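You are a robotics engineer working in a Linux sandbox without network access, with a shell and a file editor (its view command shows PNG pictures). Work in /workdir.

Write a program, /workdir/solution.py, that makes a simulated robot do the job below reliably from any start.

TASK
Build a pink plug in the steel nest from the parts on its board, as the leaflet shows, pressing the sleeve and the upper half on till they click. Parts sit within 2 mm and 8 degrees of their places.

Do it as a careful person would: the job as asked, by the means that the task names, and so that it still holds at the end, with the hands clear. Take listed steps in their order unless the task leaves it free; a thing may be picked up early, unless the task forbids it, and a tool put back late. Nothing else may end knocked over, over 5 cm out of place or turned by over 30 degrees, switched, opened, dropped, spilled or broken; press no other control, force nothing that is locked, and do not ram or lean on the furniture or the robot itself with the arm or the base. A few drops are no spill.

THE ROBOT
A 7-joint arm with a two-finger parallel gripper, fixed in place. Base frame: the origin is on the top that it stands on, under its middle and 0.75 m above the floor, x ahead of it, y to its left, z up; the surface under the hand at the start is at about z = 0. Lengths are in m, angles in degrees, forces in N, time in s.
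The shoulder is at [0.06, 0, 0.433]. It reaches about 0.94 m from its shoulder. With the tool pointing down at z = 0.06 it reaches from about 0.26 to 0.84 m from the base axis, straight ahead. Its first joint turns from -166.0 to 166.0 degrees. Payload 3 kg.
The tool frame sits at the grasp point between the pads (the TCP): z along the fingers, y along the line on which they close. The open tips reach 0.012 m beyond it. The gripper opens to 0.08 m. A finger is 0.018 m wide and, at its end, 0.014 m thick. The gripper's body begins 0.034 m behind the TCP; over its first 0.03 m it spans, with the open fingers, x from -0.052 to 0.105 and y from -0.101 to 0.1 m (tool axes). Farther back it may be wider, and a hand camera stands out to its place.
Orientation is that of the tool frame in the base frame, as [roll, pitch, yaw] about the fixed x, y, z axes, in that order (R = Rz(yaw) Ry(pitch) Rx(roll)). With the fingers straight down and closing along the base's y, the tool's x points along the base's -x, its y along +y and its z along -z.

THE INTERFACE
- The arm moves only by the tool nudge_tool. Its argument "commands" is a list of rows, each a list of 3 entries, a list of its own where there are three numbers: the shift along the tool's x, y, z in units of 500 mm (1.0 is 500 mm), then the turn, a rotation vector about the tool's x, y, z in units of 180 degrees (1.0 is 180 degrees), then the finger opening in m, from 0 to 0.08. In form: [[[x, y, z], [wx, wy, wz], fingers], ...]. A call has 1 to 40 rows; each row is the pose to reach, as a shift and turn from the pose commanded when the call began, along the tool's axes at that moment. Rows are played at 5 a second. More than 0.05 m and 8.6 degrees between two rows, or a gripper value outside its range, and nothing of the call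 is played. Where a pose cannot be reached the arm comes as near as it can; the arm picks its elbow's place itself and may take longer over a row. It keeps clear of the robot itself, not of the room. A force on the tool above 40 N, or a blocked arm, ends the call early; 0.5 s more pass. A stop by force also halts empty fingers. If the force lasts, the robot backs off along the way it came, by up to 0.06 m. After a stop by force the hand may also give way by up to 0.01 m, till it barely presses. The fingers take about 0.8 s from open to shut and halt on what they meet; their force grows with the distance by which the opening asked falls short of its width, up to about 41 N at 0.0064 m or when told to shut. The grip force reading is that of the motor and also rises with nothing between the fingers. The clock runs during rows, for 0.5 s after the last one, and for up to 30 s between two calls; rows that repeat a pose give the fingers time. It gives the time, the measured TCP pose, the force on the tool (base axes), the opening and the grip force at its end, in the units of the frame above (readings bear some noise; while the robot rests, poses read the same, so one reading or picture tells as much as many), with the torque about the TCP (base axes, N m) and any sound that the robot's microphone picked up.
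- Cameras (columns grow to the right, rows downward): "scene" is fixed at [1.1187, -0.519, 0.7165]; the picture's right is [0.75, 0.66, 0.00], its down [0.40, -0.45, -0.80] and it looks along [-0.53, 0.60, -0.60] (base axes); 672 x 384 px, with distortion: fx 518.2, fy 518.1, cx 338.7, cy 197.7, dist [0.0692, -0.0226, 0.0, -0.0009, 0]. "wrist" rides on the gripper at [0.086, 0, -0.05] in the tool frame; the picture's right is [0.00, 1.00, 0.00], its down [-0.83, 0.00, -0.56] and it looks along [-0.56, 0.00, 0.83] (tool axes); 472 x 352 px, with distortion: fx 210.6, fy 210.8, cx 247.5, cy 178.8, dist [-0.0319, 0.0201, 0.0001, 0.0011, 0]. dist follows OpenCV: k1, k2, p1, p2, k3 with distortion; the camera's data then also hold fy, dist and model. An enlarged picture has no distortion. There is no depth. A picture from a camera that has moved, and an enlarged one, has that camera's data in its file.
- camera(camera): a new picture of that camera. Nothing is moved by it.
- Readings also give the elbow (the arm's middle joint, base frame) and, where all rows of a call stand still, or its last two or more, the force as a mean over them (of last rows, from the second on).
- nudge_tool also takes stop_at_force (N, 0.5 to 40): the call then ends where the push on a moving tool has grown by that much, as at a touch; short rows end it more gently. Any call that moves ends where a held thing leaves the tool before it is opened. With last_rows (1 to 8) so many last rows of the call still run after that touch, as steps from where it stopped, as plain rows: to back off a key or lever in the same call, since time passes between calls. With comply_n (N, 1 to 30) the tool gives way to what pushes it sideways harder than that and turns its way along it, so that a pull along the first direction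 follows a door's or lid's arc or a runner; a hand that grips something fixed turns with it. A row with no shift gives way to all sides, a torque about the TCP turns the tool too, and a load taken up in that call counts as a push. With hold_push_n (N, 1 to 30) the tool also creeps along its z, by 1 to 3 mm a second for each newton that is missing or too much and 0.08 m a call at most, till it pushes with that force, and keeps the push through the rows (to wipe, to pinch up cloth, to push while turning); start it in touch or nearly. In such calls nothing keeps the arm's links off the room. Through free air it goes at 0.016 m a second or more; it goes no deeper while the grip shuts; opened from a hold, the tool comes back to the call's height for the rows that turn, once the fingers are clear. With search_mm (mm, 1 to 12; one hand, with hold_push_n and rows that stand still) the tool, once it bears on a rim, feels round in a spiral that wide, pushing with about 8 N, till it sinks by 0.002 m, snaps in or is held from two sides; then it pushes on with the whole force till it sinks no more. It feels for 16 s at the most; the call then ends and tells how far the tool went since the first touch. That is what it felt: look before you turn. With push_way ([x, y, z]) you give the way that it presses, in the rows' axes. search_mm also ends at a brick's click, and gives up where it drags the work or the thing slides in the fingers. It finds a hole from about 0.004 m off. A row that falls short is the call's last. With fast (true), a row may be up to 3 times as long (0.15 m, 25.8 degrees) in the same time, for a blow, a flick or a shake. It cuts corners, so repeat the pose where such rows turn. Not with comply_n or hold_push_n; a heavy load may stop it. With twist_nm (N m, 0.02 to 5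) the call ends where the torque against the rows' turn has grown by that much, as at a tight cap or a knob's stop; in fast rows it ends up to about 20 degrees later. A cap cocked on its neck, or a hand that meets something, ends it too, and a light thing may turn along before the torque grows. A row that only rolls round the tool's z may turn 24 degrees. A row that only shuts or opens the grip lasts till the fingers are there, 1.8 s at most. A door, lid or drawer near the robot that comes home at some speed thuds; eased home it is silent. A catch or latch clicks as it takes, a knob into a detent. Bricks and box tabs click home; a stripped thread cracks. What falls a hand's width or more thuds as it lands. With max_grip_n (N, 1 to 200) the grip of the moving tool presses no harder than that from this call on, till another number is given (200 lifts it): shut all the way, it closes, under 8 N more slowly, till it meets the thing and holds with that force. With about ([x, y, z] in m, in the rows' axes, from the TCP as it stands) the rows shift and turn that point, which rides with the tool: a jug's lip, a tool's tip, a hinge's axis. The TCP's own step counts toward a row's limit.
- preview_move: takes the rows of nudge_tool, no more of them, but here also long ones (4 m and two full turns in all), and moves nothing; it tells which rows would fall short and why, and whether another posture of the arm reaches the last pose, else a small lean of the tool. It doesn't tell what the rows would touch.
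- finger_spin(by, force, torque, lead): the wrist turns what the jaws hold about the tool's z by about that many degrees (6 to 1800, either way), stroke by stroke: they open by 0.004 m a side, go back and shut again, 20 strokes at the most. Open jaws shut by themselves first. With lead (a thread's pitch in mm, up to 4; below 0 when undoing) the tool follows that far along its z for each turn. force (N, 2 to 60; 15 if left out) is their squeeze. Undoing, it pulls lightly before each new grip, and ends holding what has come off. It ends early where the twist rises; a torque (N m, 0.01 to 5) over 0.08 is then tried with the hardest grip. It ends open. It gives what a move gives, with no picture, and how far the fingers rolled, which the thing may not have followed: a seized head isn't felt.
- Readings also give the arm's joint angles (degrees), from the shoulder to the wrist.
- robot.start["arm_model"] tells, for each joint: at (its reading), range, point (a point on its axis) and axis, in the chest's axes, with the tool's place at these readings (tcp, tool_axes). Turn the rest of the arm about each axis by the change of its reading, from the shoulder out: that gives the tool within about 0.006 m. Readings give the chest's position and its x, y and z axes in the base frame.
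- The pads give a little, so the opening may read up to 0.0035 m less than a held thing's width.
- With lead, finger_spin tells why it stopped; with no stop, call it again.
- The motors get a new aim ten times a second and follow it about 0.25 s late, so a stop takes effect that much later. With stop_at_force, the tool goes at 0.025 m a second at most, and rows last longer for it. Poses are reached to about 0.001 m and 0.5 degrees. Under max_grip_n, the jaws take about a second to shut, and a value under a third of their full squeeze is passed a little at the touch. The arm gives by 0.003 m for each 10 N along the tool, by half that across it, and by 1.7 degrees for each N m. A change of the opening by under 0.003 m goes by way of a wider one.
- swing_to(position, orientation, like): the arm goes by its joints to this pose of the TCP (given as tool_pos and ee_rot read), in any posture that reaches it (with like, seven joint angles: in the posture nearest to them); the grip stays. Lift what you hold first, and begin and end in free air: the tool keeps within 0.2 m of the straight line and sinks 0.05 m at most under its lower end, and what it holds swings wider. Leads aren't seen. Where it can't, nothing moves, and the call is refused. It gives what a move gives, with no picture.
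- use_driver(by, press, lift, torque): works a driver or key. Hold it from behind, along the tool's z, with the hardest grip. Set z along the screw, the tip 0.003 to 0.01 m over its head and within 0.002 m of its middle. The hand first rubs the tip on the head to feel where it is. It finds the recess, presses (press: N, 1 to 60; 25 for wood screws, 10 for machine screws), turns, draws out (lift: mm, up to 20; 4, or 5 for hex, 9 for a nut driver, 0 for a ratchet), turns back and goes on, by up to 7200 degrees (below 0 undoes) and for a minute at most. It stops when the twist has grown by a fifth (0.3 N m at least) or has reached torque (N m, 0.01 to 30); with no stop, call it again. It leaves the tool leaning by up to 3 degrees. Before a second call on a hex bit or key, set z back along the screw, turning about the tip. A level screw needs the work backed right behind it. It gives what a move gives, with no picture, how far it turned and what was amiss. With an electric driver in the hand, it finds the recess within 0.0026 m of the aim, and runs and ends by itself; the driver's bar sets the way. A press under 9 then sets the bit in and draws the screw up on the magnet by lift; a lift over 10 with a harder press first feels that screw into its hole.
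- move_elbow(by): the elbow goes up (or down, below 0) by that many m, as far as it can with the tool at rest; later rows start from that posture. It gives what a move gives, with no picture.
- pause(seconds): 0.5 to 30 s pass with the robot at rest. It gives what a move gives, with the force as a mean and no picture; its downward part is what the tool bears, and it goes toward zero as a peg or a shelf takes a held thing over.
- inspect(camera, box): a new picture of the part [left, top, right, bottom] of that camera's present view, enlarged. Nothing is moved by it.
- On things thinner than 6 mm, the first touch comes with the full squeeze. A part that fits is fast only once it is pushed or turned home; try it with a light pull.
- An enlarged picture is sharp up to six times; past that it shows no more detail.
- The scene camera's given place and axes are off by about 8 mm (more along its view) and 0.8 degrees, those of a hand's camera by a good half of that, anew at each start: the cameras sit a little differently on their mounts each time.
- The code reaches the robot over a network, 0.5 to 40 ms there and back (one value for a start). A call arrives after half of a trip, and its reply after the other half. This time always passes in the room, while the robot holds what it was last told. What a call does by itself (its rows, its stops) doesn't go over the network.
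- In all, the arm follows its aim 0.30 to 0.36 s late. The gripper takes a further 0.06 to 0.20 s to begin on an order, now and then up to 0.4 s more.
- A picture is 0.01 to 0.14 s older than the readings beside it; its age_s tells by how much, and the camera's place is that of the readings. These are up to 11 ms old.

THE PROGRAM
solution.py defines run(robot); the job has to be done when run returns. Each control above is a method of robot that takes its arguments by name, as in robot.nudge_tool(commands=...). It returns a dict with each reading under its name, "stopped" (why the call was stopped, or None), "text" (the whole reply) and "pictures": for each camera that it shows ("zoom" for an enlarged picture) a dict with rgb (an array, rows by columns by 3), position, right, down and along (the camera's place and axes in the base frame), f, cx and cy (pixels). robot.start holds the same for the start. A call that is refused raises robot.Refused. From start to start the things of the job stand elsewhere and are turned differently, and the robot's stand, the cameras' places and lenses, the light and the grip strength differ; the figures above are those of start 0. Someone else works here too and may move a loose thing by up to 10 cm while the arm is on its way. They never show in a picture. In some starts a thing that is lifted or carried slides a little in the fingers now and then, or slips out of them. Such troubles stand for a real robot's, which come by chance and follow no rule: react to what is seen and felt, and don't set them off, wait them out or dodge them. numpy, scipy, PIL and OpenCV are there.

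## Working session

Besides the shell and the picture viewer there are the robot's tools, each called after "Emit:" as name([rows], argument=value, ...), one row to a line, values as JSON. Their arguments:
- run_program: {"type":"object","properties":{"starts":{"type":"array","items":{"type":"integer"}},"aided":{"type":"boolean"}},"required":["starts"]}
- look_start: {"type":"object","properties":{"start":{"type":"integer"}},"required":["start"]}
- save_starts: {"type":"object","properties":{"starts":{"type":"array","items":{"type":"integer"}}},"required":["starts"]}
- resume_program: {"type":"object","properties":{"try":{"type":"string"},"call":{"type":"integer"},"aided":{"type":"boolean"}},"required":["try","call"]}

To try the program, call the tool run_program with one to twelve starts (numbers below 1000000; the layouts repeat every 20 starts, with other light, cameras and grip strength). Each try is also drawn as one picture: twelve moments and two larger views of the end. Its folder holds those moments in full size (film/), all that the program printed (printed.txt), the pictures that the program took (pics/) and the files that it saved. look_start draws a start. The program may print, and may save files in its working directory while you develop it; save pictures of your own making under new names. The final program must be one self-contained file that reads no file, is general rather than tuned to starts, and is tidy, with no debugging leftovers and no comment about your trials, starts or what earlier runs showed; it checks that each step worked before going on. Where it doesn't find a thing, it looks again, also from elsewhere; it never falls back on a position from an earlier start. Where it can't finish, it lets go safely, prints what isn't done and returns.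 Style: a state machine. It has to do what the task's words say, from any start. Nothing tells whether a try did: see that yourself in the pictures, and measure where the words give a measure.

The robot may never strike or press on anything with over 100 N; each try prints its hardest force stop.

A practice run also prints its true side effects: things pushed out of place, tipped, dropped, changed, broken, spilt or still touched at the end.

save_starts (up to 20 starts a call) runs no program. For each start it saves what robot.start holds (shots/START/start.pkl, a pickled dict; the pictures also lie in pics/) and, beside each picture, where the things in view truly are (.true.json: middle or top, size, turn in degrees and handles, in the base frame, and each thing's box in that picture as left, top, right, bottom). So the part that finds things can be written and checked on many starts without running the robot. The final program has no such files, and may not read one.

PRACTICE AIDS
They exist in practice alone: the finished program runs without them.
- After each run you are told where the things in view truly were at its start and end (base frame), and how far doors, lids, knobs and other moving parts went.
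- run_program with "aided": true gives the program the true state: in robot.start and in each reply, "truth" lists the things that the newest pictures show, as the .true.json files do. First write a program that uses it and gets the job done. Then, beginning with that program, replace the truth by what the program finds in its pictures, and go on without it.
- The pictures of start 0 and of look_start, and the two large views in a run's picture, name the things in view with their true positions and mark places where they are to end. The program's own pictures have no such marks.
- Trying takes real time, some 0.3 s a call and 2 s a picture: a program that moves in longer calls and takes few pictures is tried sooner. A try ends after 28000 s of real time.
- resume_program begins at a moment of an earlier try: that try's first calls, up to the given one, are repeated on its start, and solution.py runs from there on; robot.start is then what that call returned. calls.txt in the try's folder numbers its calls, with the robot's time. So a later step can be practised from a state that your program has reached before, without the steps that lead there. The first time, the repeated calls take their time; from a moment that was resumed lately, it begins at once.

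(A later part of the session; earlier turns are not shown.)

Emit:
run_program(starts=[1,4,5,6,7,8,9,13,14,15], aided=true)

```text
start 1: the program ran to its end; ended at 180 s after 135 calls; force stops 0; side effects: none; picture: runs/019_start1/film.png
truly, at the start (base frame, m): lower plug half middle [0.345, 0.044, 0.023], turned 0.0 degrees; terminal pin middle [0.556, 0.036, 0.024], turned 0.0 degrees; terminal pin middle [0.598, 0.036, 0.024], turned 0.0 degrees; cord sleeve middle [0.575, 0.105, 0.024], turned 0.0 degrees; upper plug half middle [0.345, 0.109, 0.023], turned 0.0 degrees; steel plug nest middle [0.46, 0.07, 0.027], turned 0.0 degrees
truly, at the end (base frame, m): lower plug half middle [0.46, 0.069, 0.035], turned 0.0 degrees; terminal pin middle [0.554, 0.042, 0.024], turned 0.0 degrees; terminal pin middle [0.598, 0.037, 0.024], turned 0.0 degrees; cord sleeve middle [0.533, 0.08, 0.014], turned -1.0 degrees; upper plug half middle [0.346, 0.108, 0.023], turned 0.0 degrees; steel plug nest middle [0.46, 0.07, 0.027], turned 0.0 degrees; plug work board middle [0.46, 0.07, 0.011], turned 0.0 degrees; yellow screwdriver middle [0.395, 0.404, 0.008], turned 4.0 degrees; socket box middle [0.642, 0.4, 0.019], turned 28.0 degrees; plug cover middle [0.544, 0.449, 0.004], turned 150.0 degrees; plug leaflet middle [0.862, 0.163, 0.133], turned 4.0 degrees; pink plug body middle [0.522, 0.472, 0.004], turned -22.0 degrees
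truly, parts that move: red wire root turns from -90 (shut) to 90 (open) degrees: -0 at the start, -0 to -0 on the way, -0 at the end; red wire turns from -90 (shut) to 90 (open) degrees: -0 at the start, -0 to -0 on the way, -0 at the end

start 4: the program ran to its end; ended at 174 s after 131 calls; force stops 0; side effects: none; picture: runs/019_start4/film.png
truly, at the start (base frame, m): lower plug half middle [0.345, 0.044, 0.023], turned 0.0 degrees; terminal pin middle [0.556, 0.036, 0.024], turned 0.0 degrees; terminal pin middle [0.598, 0.036, 0.024], turned 0.0 degrees; cord sleeve middle [0.575, 0.105, 0.024], turned 0.0 degrees; upper plug half middle [0.345, 0.109, 0.023], turned 0.0 degrees; steel plug nest middle [0.46, 0.07, 0.027], turned 0.0 degrees; plug work board middle [0.46, 0.07, 0.011], turned 0.0 degrees
truly, at the end (base frame, m): lower plug half middle [0.46, 0.069, 0.035], turned 0.0 degrees; terminal pin middle [0.528, 0.058, 0.013], turned 0.0 degrees; terminal pin middle [0.591, 0.029, 0.013], turned -7.0 degrees; cord sleeve middle [0.541, 0.099, 0.014], turned 0.0 degrees; upper plug half middle [0.389, 0.095, 0.017], turned 6.0 degrees; steel plug nest middle [0.46, 0.07, 0.027], turned 0.0 degrees; plug work board middle [0.46, 0.07, 0.011], turned 0.0 degrees; plug pin middle [0.484, 0.386, 0.002], turned -122.0 degrees; plug pin middle [0.468, 0.396, 0.002], turned 81.0 degrees; yellow screwdriver middle [0.395, 0.404, 0.008], turned 4.0 degrees; socket box middle [0.642, 0.4, 0.019], turned 28.0 degrees; plug leaflet middle [0.854, 0.14, 0.133], turned -1.0 degrees; pink plug body middle [0.522, 0.472, 0.004], turned -22.0 degrees
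truly, parts that move: white wire turns from -90 (shut) to 90 (open) degrees: -0 at the start, -0 to -0 on the way, -0 at the end; red wire turns from -90 (shut) to 90 (open) degrees: -0 at the start, -0 to -0 on the way, -0 at the end

start 5: the program ran to its end; ended at 176 s after 129 calls; force stops 0; side effects: none; picture: runs/019_start5/film.png
truly, at the start (base frame, m): lower plug half middle [0.345, 0.044, 0.023], turned 0.0 degrees; terminal pin middle [0.556, 0.036, 0.024], turned 0.0 degrees; terminal pin middle [0.598, 0.036, 0.024], turned 0.0 degrees; cord sleeve middle [0.575, 0.105, 0.024], turned 0.0 degrees; upper plug half middle [0.345, 0.109, 0.023], turned 0.0 degrees; steel plug nest middle [0.46, 0.07, 0.027], turned 0.0 degrees; plug work board middle [0.46, 0.07, 0.011], turned 0.0 degrees
truly, at the end (base frame, m): lower plug half middle [0.357, 0.05, 0.021], turned 0.0 degrees; terminal pin middle [0.556, 0.039, 0.024], turned 0.0 degrees; terminal pin middle [0.386, 0.073, 0.013], turned 0.0 degrees; cord sleeve middle [0.556, 0.081, 0.014], turned -1.0 degrees; upper plug half middle [0.352, 0.097, 0.023], turned 0.0 degrees; steel plug nest middle [0.46, 0.07, 0.027], turned 0.0 degrees; plug work board middle [0.46, 0.07, 0.011], turned 0.0 degrees; yellow screwdriver middle [0.395, 0.404, 0.008], turned 4.0 degrees; socket box middle [0.642, 0.4, 0.019], turned 28.0 degrees; plug leaflet middle [0.86, 0.154, 0.133], turned 7.0 degrees
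truly, parts that move: red wire turns from -90 (shut) to 90 (open) degrees: -0 at the start, -0 to -0 on the way, -0 at the end; red wire root turns from -90 (shut) to 90 (open) degrees: -0 at the start, -0 to -0 on the way, -0 at the end

start 6: the program ran to its end; ended at 178 s after 134 calls; force stops 0; side effects: none; picture: runs/019_start6/film.png
truly, at the start (base frame, m): lower plug half middle [0.345, 0.044, 0.023], turned 0.0 degrees; terminal pin middle [0.556, 0.036, 0.024], turned 0.0 degrees; terminal pin middle [0.598, 0.036, 0.024], turned 0.0 degrees; cord sleeve middle [0.575, 0.105, 0.024], turned 0.0 degrees; upper plug half middle [0.345, 0.109, 0.023], turned 0.0 degrees; steel plug nest middle [0.46, 0.07, 0.027], turned 0.0 degrees; plug work board middle [0.46, 0.07, 0.011], turned 0.0 degrees; plug pin middle [0.484, 0.386, 0.002], turned -122.0 degrees; plug pin middle [0.468, 0.396, 0.002], turned 81.0 degrees
truly, at the end (base frame, m): lower plug half middle [0.46, 0.068, 0.035], turned 0.0 degrees; terminal pin middle [0.548, 0.12, 0.011], turned 88.0 degrees; terminal pin middle [0.576, 0.048, 0.011], turned -36.0 degrees; cord sleeve middle [0.542, 0.085, 0.014], turned -106.0 degrees; upper plug half middle [0.414, 0.086, 0.027], turned 0.0 degrees; steel plug nest middle [0.46, 0.07, 0.027], turned 0.0 degrees; plug work board middle [0.46, 0.07, 0.011], turned 0.0 degrees; yellow screwdriver middle [0.395, 0.404, 0.008], turned 4.0 degrees; socket box middle [0.642, 0.4, 0.019], turned 28.0 degrees; plug leaflet middle [0.859, 0.18, 0.133], turned 6.0 degrees
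truly, parts that move: carton lock tab turns from 0 (shut) to 120 (open) degrees: 165 at the start, 165 to 165 on the way, 165 at the end; wide carton flap turns from 0 (shut) to 120 (open) degrees: 214 at the start, 214 to 214 on the way, 214 at the end

start 7: the program ran to its end; ended at 172 s after 130 calls; force stops 0; side effects: none; picture: runs/019_start7/film.png
truly, at the start (base frame, m): lower plug half middle [0.345, 0.044, 0.023], turned 0.0 degrees; terminal pin middle [0.556, 0.036, 0.024], turned 0.0 degrees; terminal pin middle [0.598, 0.036, 0.024], turned 0.0 degrees; cord sleeve middle [0.575, 0.105, 0.024], turned 0.0 degrees; upper plug half middle [0.345, 0.109, 0.023], turned 0.0 degrees; steel plug nest middle [0.46, 0.07, 0.027], turned 0.0 degrees; plug work board middle [0.46, 0.07, 0.011], turned 0.0 degrees; stripped lead end middle [0.454, 0.357, 0.003], turned 15.0 degrees; plug pin middle [0.484, 0.386, 0.002], turned -122.0 degrees; plug pin middle [0.468, 0.396, 0.002], turned 81.0 degrees; yellow screwdriver middle [0.395, 0.404, 0.008], turned 4.0 degrees; socket box middle [0.642, 0.4, 0.019], turned 28.0 degrees; plug cover middle [0.544, 0.449, 0.004], turned 150.0 degrees
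truly, at the end (base frame, m): lower plug half middle [0.345, 0.043, 0.023], turned 0.0 degrees; terminal pin middle [0.554, 0.033, 0.024], turned 0.0 degrees; terminal pin middle [0.348, 0.034, 0.029], turned -23.0 degrees; cord sleeve middle [0.414, 0.035, 0.028], turned 0.0 degrees; upper plug half middle [0.35, 0.103, 0.023], turned 0.0 degrees; steel plug nest middle [0.46, 0.07, 0.027], turned 0.0 degrees; plug work board middle [0.46, 0.07, 0.011], turned 0.0 degrees; yellow screwdriver middle [0.395, 0.404, 0.008], turned 4.0 degrees; socket box middle [0.642, 0.4, 0.019], turned 28.0 degrees; plug leaflet middle [0.847, 0.197, 0.133], turned 0.0 degrees
truly, parts that move: red wire root turns from -90 (shut) to 90 (open) degrees: -0 at the start, -0 to -0 on the way, -0 at the end; red wire turns from -90 (shut) to 90 (open) degrees: -0 at the start, -0 to -0 on the way, -0 at the end

start 8: the program ran to its end; ended at 182 s after 136 calls; force stops 0; side effects: none; picture: runs/019_start8/film.png
truly, at the start (base frame, m): lower plug half middle [0.345, 0.044, 0.023], turned 0.0 degrees; terminal pin middle [0.556, 0.036, 0.024], turned 0.0 degrees; terminal pin middle [0.598, 0.036, 0.024], turned 0.0 degrees; cord sleeve middle [0.575, 0.105, 0.024], turned 0.0 degrees; upper plug half middle [0.345, 0.109, 0.023], turned 0.0 degrees; steel plug nest middle [0.46, 0.07, 0.027], turned 0.0 degrees; plug work board middle [0.46, 0.07, 0.011], turned 0.0 degrees; stripped lead end middle [0.454, 0.357, 0.003], turned 15.0 degrees; plug pin middle [0.484, 0.386, 0.002], turned -122.0 degrees; plug pin middle [0.468, 0.396, 0.002], turned 81.0 degrees; yellow screwdriver middle [0.395, 0.404, 0.008], turned 4.0 degrees; case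 screw middle [0.547, 0.409, 0.002], turned 140.0 degrees; socket box middle [0.642, 0.4, 0.019], turned 28.0 degrees; plug cover middle [0.544, 0.449, 0.004], turned 150.0 degrees
truly, at the end (base frame, m): lower plug half middle [0.46, 0.068, 0.035], turned 0.0 degrees; terminal pin middle [0.556, 0.036, 0.024], turned 0.0 degrees; terminal pin middle [0.598, 0.036, 0.024], turned 0.0 degrees; cord sleeve middle [0.575, 0.1, 0.024], turned 1.0 degrees; upper plug half middle [0.345, 0.109, 0.023], turned 0.0 degrees; steel plug nest middle [0.46, 0.07, 0.027], turned 0.0 degrees; plug work board middle [0.46, 0.07, 0.011], turned 0.0 degrees; stripped lead end middle [0.454, 0.357, 0.003], turned 15.0 degrees; plug pin middle [0.484, 0.386, 0.002], turned -122.0 degrees; plug pin middle [0.468, 0.396, 0.002], turned 81.0 degrees; yellow screwdriver middle [0.395, 0.404, 0.008], turned 4.0 degrees; case screw middle [0.547, 0.409, 0.002], turned 140.0 degrees; socket box middle [0.642, 0.4, 0.019], turned 28.0 degrees; plug cover middle [0.544, 0.449, 0.004], turned 150.0 degrees; plug leaflet middle [0.861, 0.117, 0.133], turned 9.0 degrees; pink plug body middle [0.522, 0.472, 0.004], turned -22.0 degrees
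truly, parts that move: red wire root turns from -90 (shut) to 90 (open) degrees: -0 at the start, -0 to -0 on the way, -0 at the end

start 9: the program ran to its end; ended at 185 s after 131 calls; force stops 0; side effects: none; picture: runs/019_start9/film.png
truly, at the start (base frame, m): lower plug half middle [0.345, 0.044, 0.023], turned 0.0 degrees; terminal pin middle [0.556, 0.036, 0.024], turned 0.0 degrees; terminal pin middle [0.598, 0.036, 0.024], turned 0.0 degrees; cord sleeve middle [0.575, 0.105, 0.024], turned 0.0 degrees; upper plug half middle [0.345, 0.109, 0.023], turned 0.0 degrees; narrow carton flap middle [0.341, 0.59, 0.115], turned to 103.0 degrees (shut 0.0, open 120.0); carton lock tab middle [0.28, 0.523, 0.053], turned to 165.0 degrees (shut 0.0, open 120.0); yellow screwdriver middle [0.395, 0.404, 0.008], turned 4.0 degrees; plug cover middle [0.235, 0.602, 0.095], turned -148.0 degrees; plug cover middle [0.26, 0.617, 0.095], turned -148.0 degrees; case screw middle [0.234, 0.603, 0.091], turned -148.0 degrees; case screw middle [0.258, 0.619, 0.091], turned -148.0 degrees; plug cover middle [0.284, 0.633, 0.095], turned -148.0 degrees; plug pin middle [0.246, 0.596, 0.074], turned -148.0 degrees; case screw middle [0.283, 0.634, 0.091], turned -148.0 degrees; plug pin middle [0.235, 0.59, 0.074], turned -148.0 degrees
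truly, at the end (base frame, m): lower plug half middle [0.389, 0.053, 0.017], turned -3.0 degrees; terminal pin middle [0.554, 0.034, 0.024], turned 0.0 degrees; terminal pin middle [0.6, 0.035, 0.024], turned 0.0 degrees; cord sleeve middle [0.41, 0.043, 0.028], turned 17.0 degrees; upper plug half middle [0.344, 0.107, 0.023], turned 0.0 degrees; steel plug nest middle [0.46, 0.07, 0.027], turned 0.0 degrees; plug work board middle [0.46, 0.07, 0.011], turned 0.0 degrees; socket box middle [0.642, 0.4, 0.019], turned 28.0 degrees; plug leaflet middle [0.87, 0.169, 0.133], turned -1.0 degrees
truly, parts that move: narrow carton flap turns from 0 (shut) to 120 (open) degrees: 103 at the start, 103 to 103 on the way, 103 at the end; carton lock tab turns from 0 (shut) to 120 (open) degrees: 165 at the start, 165 to 165 on the way, 165 at the end; carton lid turns from 0 (shut) to 150 (open) degrees: 240.1 at the start, 240.1 to 240.1 on the way, 240.1 at the end; red wire turns from -90 (shut) to 90 (open) degrees: -0 at the start, -0 to -0 on the way, -0 at the end; red wire root turns from -90 (shut) to 90 (open) degrees: -0 at the start, -0 to -0 on the way, -0 at the end; wide carton flap turns from 0 (shut) to 120 (open) degrees: 214 at the start, 214 to 214 on the way, 214 at the end

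start 13: the program ran to its end; ended at 175 s after 129 calls; force stops 0; side effects: none; picture: runs/019_start13/film.png
truly, at the start (base frame, m): lower plug half middle [0.345, -0.006, 0.023], turned 0.0 degrees; terminal pin middle [0.556, -0.014, 0.024], turned 0.0 degrees; terminal pin middle [0.598, -0.014, 0.024], turned 0.0 degrees; cord sleeve middle [0.575, 0.055, 0.024], turned 0.0 degrees; upper plug half middle [0.345, 0.059, 0.023], turned 0.0 degrees; plug pin middle [0.468, 0.346, 0.002], turned 81.0 degrees; plug pin middle [0.484, 0.336, 0.002], turned -122.0 degrees; narrow carton flap middle [0.341, 0.54, 0.115], turned to 103.0 degrees (shut 0.0, open 120.0); yellow screwdriver middle [0.395, 0.354, 0.008], turned 4.0 degrees; plug cover middle [0.544, 0.399, 0.004], turned 150.0 degrees; pink plug body middle [0.522, 0.422, 0.004], turned -22.0 degrees; socket box middle [0.642, 0.35, 0.019], turned 28.0 degrees; carton lock tab middle [0.28, 0.473, 0.053], turned to 165.0 degrees (shut 0.0, open 120.0); handled pink plug middle [0.515, 0.531, 0.012], turned 56.0 degrees; handled pink plug middle [0.565, 0.533, 0.022], turned -3.0 degrees; plug cover middle [0.284, 0.583, 0.095], turned -148.0 degrees
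truly, at the end (base frame, m): lower plug half middle [0.46, 0.019, 0.035], turned 0.0 degrees; terminal pin middle [0.542, -0.003, 0.014], turned -138.0 degrees; terminal pin middle [0.536, -0.005, 0.013], turned 26.0 degrees; cord sleeve middle [0.575, 0.055, 0.024], turned 1.0 degrees; upper plug half middle [0.343, 0.057, 0.023], turned 0.0 degrees; steel plug nest middle [0.46, 0.02, 0.027], turned 0.0 degrees; plug work board middle [0.46, 0.02, 0.011], turned 0.0 degrees; yellow screwdriver middle [0.395, 0.354, 0.008], turned 4.0 degrees; socket box middle [0.642, 0.35, 0.019], turned 28.0 degrees; plug leaflet middle [0.852, 0.083, 0.133], turned -2.0 degrees; plug cover middle [0.544, 0.399, 0.004], turned 150.0 degrees; pink plug body middle [0.522, 0.422, 0.004], turned -22.0 degrees
truly, parts that move: narrow carton flap turns from 0 (shut) to 120 (open) degrees: 103 at the start, 103 to 103 on the way, 103 at the end; carton lock tab turns from 0 (shut) to 120 (open) degrees: 165 at the start, 165 to 165 on the way, 165 at the end; red wire root turns from -90 (shut) to 90 (open) degrees: -0 at the start, -0 to -0 on the way, -0 at the end

start 14: the program ran to its end; ended at 188 s after 132 calls; force stops 0; side effects: none; picture: runs/019_start14/film.png
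truly, at the start (base frame, m): lower plug half middle [0.345, -0.006, 0.023], turned 0.0 degrees; terminal pin middle [0.556, -0.014, 0.024], turned 0.0 degrees; terminal pin middle [0.598, -0.014, 0.024], turned 0.0 degrees; cord sleeve middle [0.575, 0.055, 0.024], turned 0.0 degrees; upper plug half middle [0.345, 0.059, 0.023], turned 0.0 degrees; stripped lead end middle [0.454, 0.307, 0.003], turned 15.0 degrees; steel plug nest middle [0.46, 0.02, 0.027], turned 0.0 degrees; plug pin middle [0.484, 0.336, 0.002], turned -122.0 degrees; plug work board middle [0.46, 0.02, 0.011], turned 0.0 degrees; plug pin middle [0.468, 0.346, 0.002], turned 81.0 degrees; yellow screwdriver middle [0.395, 0.354, 0.008], turned 4.0 degrees; socket box middle [0.642, 0.35, 0.019], turned 28.0 degrees; plug cover middle [0.544, 0.399, 0.004], turned 150.0 degrees; pink plug body middle [0.522, 0.422, 0.004], turned -22.0 degrees; carton lock tab middle [0.28, 0.473, 0.053], turned to 165.0 degrees (shut 0.0, open 120.0); narrow carton flap middle [0.341, 0.54, 0.115], turned to 103.0 degrees (shut 0.0, open 120.0)
truly, at the end (base frame, m): lower plug half middle [0.46, 0.018, 0.035], turned 0.0 degrees; terminal pin middle [0.556, -0.015, 0.024], turned 0.0 degrees; terminal pin middle [0.578, -0.002, 0.013], turned 0.0 degrees; cord sleeve middle [0.527, 0.014, 0.014], turned 165.0 degrees; upper plug half middle [0.383, 0.037, 0.013], turned 0.0 degrees; steel plug nest middle [0.46, 0.02, 0.027], turned 0.0 degrees; plug work board middle [0.46, 0.02, 0.011], turned 0.0 degrees; yellow screwdriver middle [0.395, 0.354, 0.008], turned 4.0 degrees; socket box middle [0.642, 0.35, 0.019], turned 28.0 degrees; plug leaflet middle [0.856, 0.079, 0.133], turned -2.0 degrees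; plug cover middle [0.544, 0.399, 0.004], turned 150.0 degrees; pink plug body middle [0.522, 0.422, 0.004], turned -22.0 degrees
truly, parts that move: carton lock tab turns from 0 (shut) to 120 (open) degrees: 165 at the start, 165 to 165 on the way, 165 at the end; narrow carton flap turns from 0 (shut) to 120 (open) degrees: 103 at the start, 103 to 103 on the way, 103 at the end; red wire root turns from -90 (shut) to 90 (open) degrees: -0 at the start, -0 to -0 on the way, -0 at the end

start 15: the program ran to its end; ended at 178 s after 134 calls; force stops 0; side effects: none; picture: runs/019_start15/film.png
truly, at the start (base frame, m): lower plug half middle [0.345, 0.044, 0.023], turned 0.0 degrees; terminal pin middle [0.556, 0.036, 0.024], turned 0.0 degrees; terminal pin middle [0.598, 0.036, 0.024], turned 0.0 degrees; cord sleeve middle [0.575, 0.105, 0.024], turned 0.0 degrees; upper plug half middle [0.345, 0.109, 0.023], turned 0.0 degrees; plug pin middle [0.484, 0.386, 0.002], turned -122.0 degrees; plug pin middle [0.468, 0.396, 0.002], turned 81.0 degrees; yellow screwdriver middle [0.395, 0.404, 0.008], turned 4.0 degrees; plug cover middle [0.544, 0.449, 0.004], turned 150.0 degrees; socket box middle [0.642, 0.4, 0.019], turned 28.0 degrees; pink plug body middle [0.522, 0.472, 0.004], turned -22.0 degrees; narrow carton flap middle [0.341, 0.59, 0.115], turned to 103.0 degrees (shut 0.0, open 120.0); steel plug nest middle [0.46, 0.07, 0.027], turned 0.0 degrees; carton lock tab middle [0.28, 0.523, 0.053], turned to 165.0 degrees (shut 0.0, open 120.0); plug work board middle [0.46, 0.07, 0.011], turned 0.0 degrees; handled pink plug middle [0.515, 0.581, 0.012], turned 56.0 degrees
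truly, at the end (base frame, m): lower plug half middle [0.46, 0.069, 0.035], turned 0.0 degrees; terminal pin middle [0.555, 0.043, 0.024], turned 0.0 degrees; terminal pin middle [0.53, 0.078, 0.014], turned -171.0 degrees; cord sleeve middle [0.576, 0.104, 0.024], turned 0.0 degrees; upper plug half middle [0.419, 0.08, 0.027], turned 0.0 degrees; steel plug nest middle [0.46, 0.07, 0.027], turned 0.0 degrees; plug work board middle [0.46, 0.07, 0.011], turned 0.0 degrees; yellow screwdriver middle [0.395, 0.404, 0.008], turned 4.0 degrees; socket box middle [0.642, 0.4, 0.019], turned 28.0 degrees; plug leaflet middle [0.854, 0.173, 0.133], turned 5.0 degrees; pink plug body middle [0.522, 0.472, 0.004], turned -22.0 degrees
truly, parts that move: narrow carton flap turns from 0 (shut) to 120 (open) degrees: 103 at the start, 103 to 103 on the way, 103 at the end; carton lock tab turns from 0 (shut) to 120 (open) degrees: 165 at the start, 165 to 165 on the way, 165 at the end; red wire turns from -90 (shut) to 90 (open) degrees: -0 at the start, -0 to -0 on the way, -0 at the end; red wire root turns from -90 (shut) to 90 (open) degrees: -0 at the start, -0 to -0 on the way, -0 at the end
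```

```bash
cd /workdir && ls && wc -l src/* && cat build.sh && cat src/a_geom.py src/b_models.py
```

```text
HP.pkl
__pycache__
build.sh
cal0.py
d003.npy
dev.py
fit5.pkl
lib0.py
m003.npy
m004.npy
m005.npy
m_scene0.png
m_scene1.png
mont.py
ortho.py
pics
pm.py
runs
shapefit.py
shots
solution.py
src
start0
t1.py
t2.py
t3.py
t4.py
t5.py
t6.py
t7.py
t8.py
t9.py
tri.py
v.png
v2.png
v3.png
v4.png
  137 src/a_geom.py
  105 src/b_models.py
  230 src/c_fit.py
  133 src/d_arm.py
  178 src/e_plan.py
  366 src/f_job.py
   90 src/old_d_arm.py
   13 src/x_board.py
   42 src/x_drop.py
  189 src/x_exp.py
   30 src/x_small.py
  181 src/x_under.py
   64 src/z_debug.py
 1758 total
#!/bin/bash
cd /workdir; out=solution.py; : > $out
for f in "$@"; do cat src/$f.py >> $out; echo >> $out; done
python3 -m py_compile $out
import re
from collections import namedtuple
from itertools import product

import cv2
import numpy as np
from scipy.spatial import ConvexHull
from scipy.spatial.transform import Rotation

# ---------------------------------------------------------------- poses (mm, degrees)


def pose(xyz=(0, 0, 0), rotvec=(0, 0, 0)):
    T = np.eye(4)
    T[:3, :3] = Rotation.from_rotvec(np.array(rotvec, float), degrees=True).as_matrix()
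    T[:3, 3] = xyz
    return T


def flat(x=0.0, y=0.0, z=0.0, yaw=0.0):
    return pose((x, y, z), (0, 0, yaw))


def inv(T):
    return np.linalg.inv(T)


def move(T, points):
    return np.asarray(points, float) @ T[:3, :3].T + T[:3, 3]


def raised(T, height):
    return pose((0, 0, height)) @ T


def turned(T, rotvec, about=(0, 0, 0)):
    """The pose after a turn about the fixed axes, round a point that rides with it."""
    centre = move(T, about)
    return pose(centre, rotvec) @ pose(-centre) @ T


def framed(x, z, origin):
    """The pose with these x and z axes."""
    T = pose(origin)
    T[:3, :3] = np.c_[x, np.cross(z, x), z]
    return T


def rotvec_of(T):
    return Rotation.from_matrix(T[:3, :3]).as_rotvec(degrees=True)


def yaw_of(T):
    return np.degrees(np.arctan2(T[1, 0] - T[0, 1], T[0, 0] + T[1, 1]))


def tilt_of(T):
    return np.degrees(np.arccos(np.clip(T[2, 2], -1, 1)))


def unit(v):
    return v / np.maximum(np.linalg.norm(v, axis=-1, keepdims=True), 1e-12)


# ---------------------------------------------------------------- shapes made of convex pieces


class Shape:
    """A union of convex pieces, with points sampled along its outer edges."""

    def __init__(self, pieces, spacing=0.7):
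        self.pieces = [np.array(p, float) for p in pieces]
        hulls = [ConvexHull(p) for p in self.pieces]
        planes = [np.unique(h.equations.round(6), axis=0) for h in hulls]
        self.first = np.cumsum([0] + [len(p) for p in planes[:-1]])
        self.planes = np.vstack(planes)
        self.corners = np.vstack(self.pieces)
        self.middle = (self.corners.min(0) + self.corners.max(0)) / 2
        rows = []
        for hull in hulls:
            for i, near in enumerate(hull.neighbors):
                for k, j in enumerate(near):
                    n1, n2 = hull.equations[i, :3], hull.equations[j, :3]
                    if j > i and n1 @ n2 < 0.9999:
                        a, b = hull.points[np.delete(hull.simplices[i], k)]
                        count = int(round(np.linalg.norm(b - a) / spacing))
                        rows += [np.r_[a + (b - a) * (s + 0.5) / count, unit(b - a), n1, n2]
                                 for s in range(count)]
        p, d, n1, n2 = np.split(np.array(rows), 4, axis=1)
        over1 = unit(n2 - n1 * np.sum(n1 * n2, 1, keepdims=True))
        over2 = unit(n1 - n2 * np.sum(n1 * n2, 1, keepdims=True))
        seam = self.contains(p + 0.1 * over1 - 0.001 * n1) | self.contains(p + 0.1 * over2 - 0.001 * n2)
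        self.point, self.along, self.n1, self.n2 = (v[~seam] for v in (p, d, n1, n2))
        self.sharp = np.sum(self.n1 * self.n2, 1) < 0.6

    def distance(self, points):
        """A lower bound of the points' distance from the shape, negative inside it."""
        side = points @ self.planes[:, :3].T + self.planes[:, 3]
        return np.maximum.reduceat(side, self.first, axis=1).min(1)

    def contains(self, points):
        return self.distance(points) < 0

    def hides(self, eye, points, grow=-0.05):
        """Tells for each point whether the shape lies between it and the eye."""
        start = self.planes[:, :3] @ eye + self.planes[:, 3] - grow
        rate = (points - eye) @ self.planes[:, :3].T
        rate[rate == 0] = 1e-9
        cross = -start / rate
        enter = np.maximum.reduceat(np.where(rate < 0, cross, 0), self.first, axis=1)
        leave = np.minimum.reduceat(np.where(rate > 0, cross, 1), self.first, axis=1)
        return (enter < leave).any(1)

    def edges_seen_from(self, eye):
        """Indices of the edge points on the outline or on a crease."""
        sight = unit(eye - self.point)
        f1, f2 = np.sum(sight * self.n1, 1), np.sum(sight * self.n2, 1)
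        index = np.flatnonzero(((f1 > 0) != (f2 > 0)) | (self.sharp & (f1 > 0)))
        return index[~self.hides(eye, self.point[index])]


def box(x0, x1, y0, y1, z0, z1):
    return [(x, y, z) for x in (x0, x1) for y in (y0, y1) for z in (z0, z1)]


def prism(corners, z0, z1):
    return [(x, y, z) for x, y in corners for z in (z0, z1)]


def ring(radius, count=24):
    angle = np.arange(count) * 2 * np.pi / count
    return radius * np.c_[np.cos(angle), np.sin(angle)]


def mirrored(pieces):
    return [np.array(p) * (s, 1, 1) for p in pieces for s in (1, -1)]

# ---------------------------------------------------------------- the kit and the hand
# Every part has y along the plug, from the cord to the blades, and z up as it lies in the open lower half.

RIM = 7.92          # height of a plug half
POCKET_X = 6.32     # the pins lie this far to either side
NEST_FLOOR, POST_TOP = 21.75, 35.5
BOARD_THICK, STAND_HIGH = 9.0, 10.0
TIP = 12.25         # the finger tips reach this far beyond the TCP


def half_pieces():
    """What both plug halves have: floor, walls with blade slots and cord notch, and the screw boss."""
    outer = np.array([(12.3, 21.35), (13.3, 20.9), (13.66, 19.9), (13.66, -3.2), (13.2, -4.8), (10.1, -8.4),
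                      (8.76, -11.2), (8.43, -14.15), (9.02, -16.6), (10.35, -19.0), (11.62, -20.25), (11.62, -21.35)])
    inner = np.array([(12.03, 20.12), (12.35, 19.98), (12.43, 19.65), (12.43, -3.03), (12.1, -4.2), (9.05, -7.73),
                      (7.56, -10.86), (7.18, -14.23), (7.87, -17.05), (9.36, -19.74), (9.7, -20.1), (9.7, -20.12)])
    spans = [slice(i, i + 2) for i in range(len(outer) - 1)]
    walls = [prism([*outer[s], *inner[s]], 0.85, RIM) for s in spans]
    walls += [prism([(7.26, 21.35), (7.26, 20.12), outer[0], inner[0]], 0.85, RIM),
              prism([(4.93, -21.35), (4.93, -20.12), outer[-1], inner[-1]], 0.85, RIM)]
    floor = [[(side * x, y, z) for edge, z in ((outer, 0.85), (inner, 0)) for x, y in edge[s] for side in (1, -1)]
             for s in spans]
    return mirrored(walls) + floor + [
        box(-5.38, 5.38, 20.12, 21.35, 0.85, RIM), box(-8, 8, 20.12, 21.35, 0.85, 4.7),
        box(-6, 6, -21.35, -20.12, 0.85, 4.55), prism(ring(3.44) + (0, 1.53), 0.85, RIM),
        prism(ring(1.7, 12) + (0, 1.53), RIM, RIM + 0.02)]


def pocket_pieces():
    """The ribs and the two chamfered pin pockets of the lower half."""
    cheeks = [[(POCKET_X + side * x, y, z) for x, z in ((3.4, 0.85), (3.4, 3.3), (4.63, 4.67), (4.63, 0.85))
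               for y in (6.42, 16.2)] for side in (1, -1)]
    back = [(POCKET_X + x, y, z) for y, z in ((7.6, 0.85), (7.6, 3.3), (6.42, 4.67), (6.42, 0.85)) for x in (-4.63, 4.63)]
    return mirrored(cheeks + [back, box(9.45, 12.5, 16.2, 17.4, 0.85, 7.04)]) + [
        box(-0.52, 0.52, -9.6, 20.12, 0.85, 7.35), box(-3.19, 3.19, 16.2, 17.4, 0.85, 7.04),
        box(-12.5, 12.5, 16.2, 17.4, 0.85, 4.72), box(-8.2, 8.2, -10.95, -9.8, 0.85, 5.2)]


def pin_pieces():
    blade = [(-6.34, 2.62), (-6.34, 9.02), (12.89, 9.02), (14.14, 8.5), (14.66, 7.25), (14.66, 4.39), (14.14, 3.14),
             (12.89, 2.62)]
    screw = (0, -10.25)
    return [box(-2.9, 2.9, -14.3, -6.34, 0, 6.55), [(x, y, z) for x in (-0.63, 0.63) for y, z in blade],
            prism(ring(2.55, 16) + screw, 8.0, 9.0) + prism(ring(1.55, 16) + screw, 9.0, 9.65),
            prism(ring(1.27, 12) + screw, 6.55, 8.0),
            [(x, 10.6 + y, 5.82 + z) for x in (-0.65, 0.65) for y, z in ring(1.3, 10)]]


def sleeve_pieces():
    def lathed(*profile):
        return [(x, y, z) for y, radius in profile for x, z in ring(radius)]
    return [lathed((-11.5, 3.84), (-5.5, 4.88), (5.5, 4.88), (6.4, 4.2)), lathed((6.4, 3.06), (9.8, 3.06)),
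            box(-4.43, 4.43, 9.8, 11.5, -4.43, 4.43), lathed((-11.52, 2.75), (-11.5, 2.75))]


def nest_pieces():
    def post(inside, outside):
        return [(inside, NEST_FLOOR), (inside, 31.3), (outside - 0.93 * np.sign(outside), POST_TOP),
                (outside, POST_TOP), (outside, NEST_FLOOR)]
    posts = [[(x, y, z) for x, z in post(14.26, 18.12) for y in (13.98, 24.25)],
             [(x, y, z) for y, z in post(20.36, 24.25) for x in (9.59, 14.26)],
             [(x, y, z) for x, z in post(12.13, 16.02) for y in (-27.34, -19.05)],
             [(x, y, z) for y, z in post(-23.38, -27.34) for x in (7.61, 12.13)]]
    plate = box(-51.9, 51.9, -41.85, 41.85, 0, 12.3) + box(-50.45, 50.45, -40.4, 40.4, 12.3, 13.77)
    return [plate, box(-19.74, 19.74, -31.74, 27.75, 13.77, NEST_FLOOR), box(*LABEL, 13.77, 13.9)] + mirrored(posts)


def board_pieces():
    """The board with the nest's cleats and the parts' stands, in the nest's frame."""
    cleats = [box(x0, x1, side * y0, side * 52, 0, 8.2) for side in (1, -1)
              for x0, x1, y0 in ((52.5, 62, 27), (33, 52.5, 42.5))]
    pins = [box(x - 2.5, x + 2.5, y0, y1, 0, top) for x in (96, 138)
            for y0, y1, top in ((-49.8, -40.3, STAND_HIGH), (-32.2, -24.5, 12.6))]
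    cradle = [box(111.3, 118.7, 22.9, 46.6, 0, STAND_HIGH)] + [box(x, x + 1, 27, 38.6, 9, 12.3) for x in (110.2, 118.8)]
    halves = [box(-122.6, -107.3, -41.9, -8.3, 0, STAND_HIGH), box(-125.6, -104.3, 18.3, 61.8, 0, STAND_HIGH)]
    return [box(-160, 160, -75, 75, -BOARD_THICK, 0)] + mirrored(cleats) + pins + cradle + halves


def finger_pieces():
    """One finger, with its grooved pad's face at y = 0."""
    tip = [(8.8, 7.9), (7.55, 10.95), (4.5, TIP)]
    lower = [(x, 0, z) for x, z in tip + [(8.8, 5.83), (2.13, 5.83), (2.13, TIP)]]
    lower += [(x, 1.46, z) for x, z in tip + [(0, TIP), (0, 3.62), (8.8, 3.62)]]
    upper = [(x, 0, z) for x in (2.13, 8.8) for z in (-5.15, 1.41)] + [(x, 1.46, z) for x in (0, 8.8) for z in (-5.15, 3.62)]
    section = [(side * x, z) for x, z in tip + [(8.8, -5.15)] for side in (1, -1)]
    stem = [(side * x, y + out, z) for x, out, z in ((8.86, 0, -5.15), (10.43, 10.0, -22.6))
            for side in (1, -1) for y in (7.68, 15.34)]
    return mirrored([lower, upper]) + [[(x, y, z) for x, z in section for y in (1.46, 14.34)], stem]


def finger_poses(gap):
    return [flat(0, side * gap / 2, 0, 90 - 90 * side) for side in (1, -1)]


LABEL = (-13.95, 13.95, -41.4, -32.9)
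LOWER = Shape(half_pieces() + pocket_pieces())
UPPER = Shape(half_pieces() + [prism(ring(2.75, 16) + (0, 1.53), -0.02, 0)])
PIN = Shape(pin_pieces(), 0.5)
SLEEVE = Shape(sleeve_pieces(), 0.5)
NEST = Shape(nest_pieces(), 1.0)
BOARD = Shape(board_pieces(), 2.0)
FINGER = Shape(finger_pieces())
MOUNT = pose((86.2, 0, -50.6), (0, -34.22, 0)) @ flat(yaw=90)    # the hand camera in the tool frame
FLIP = pose(rotvec=(0, 180, 0))
```

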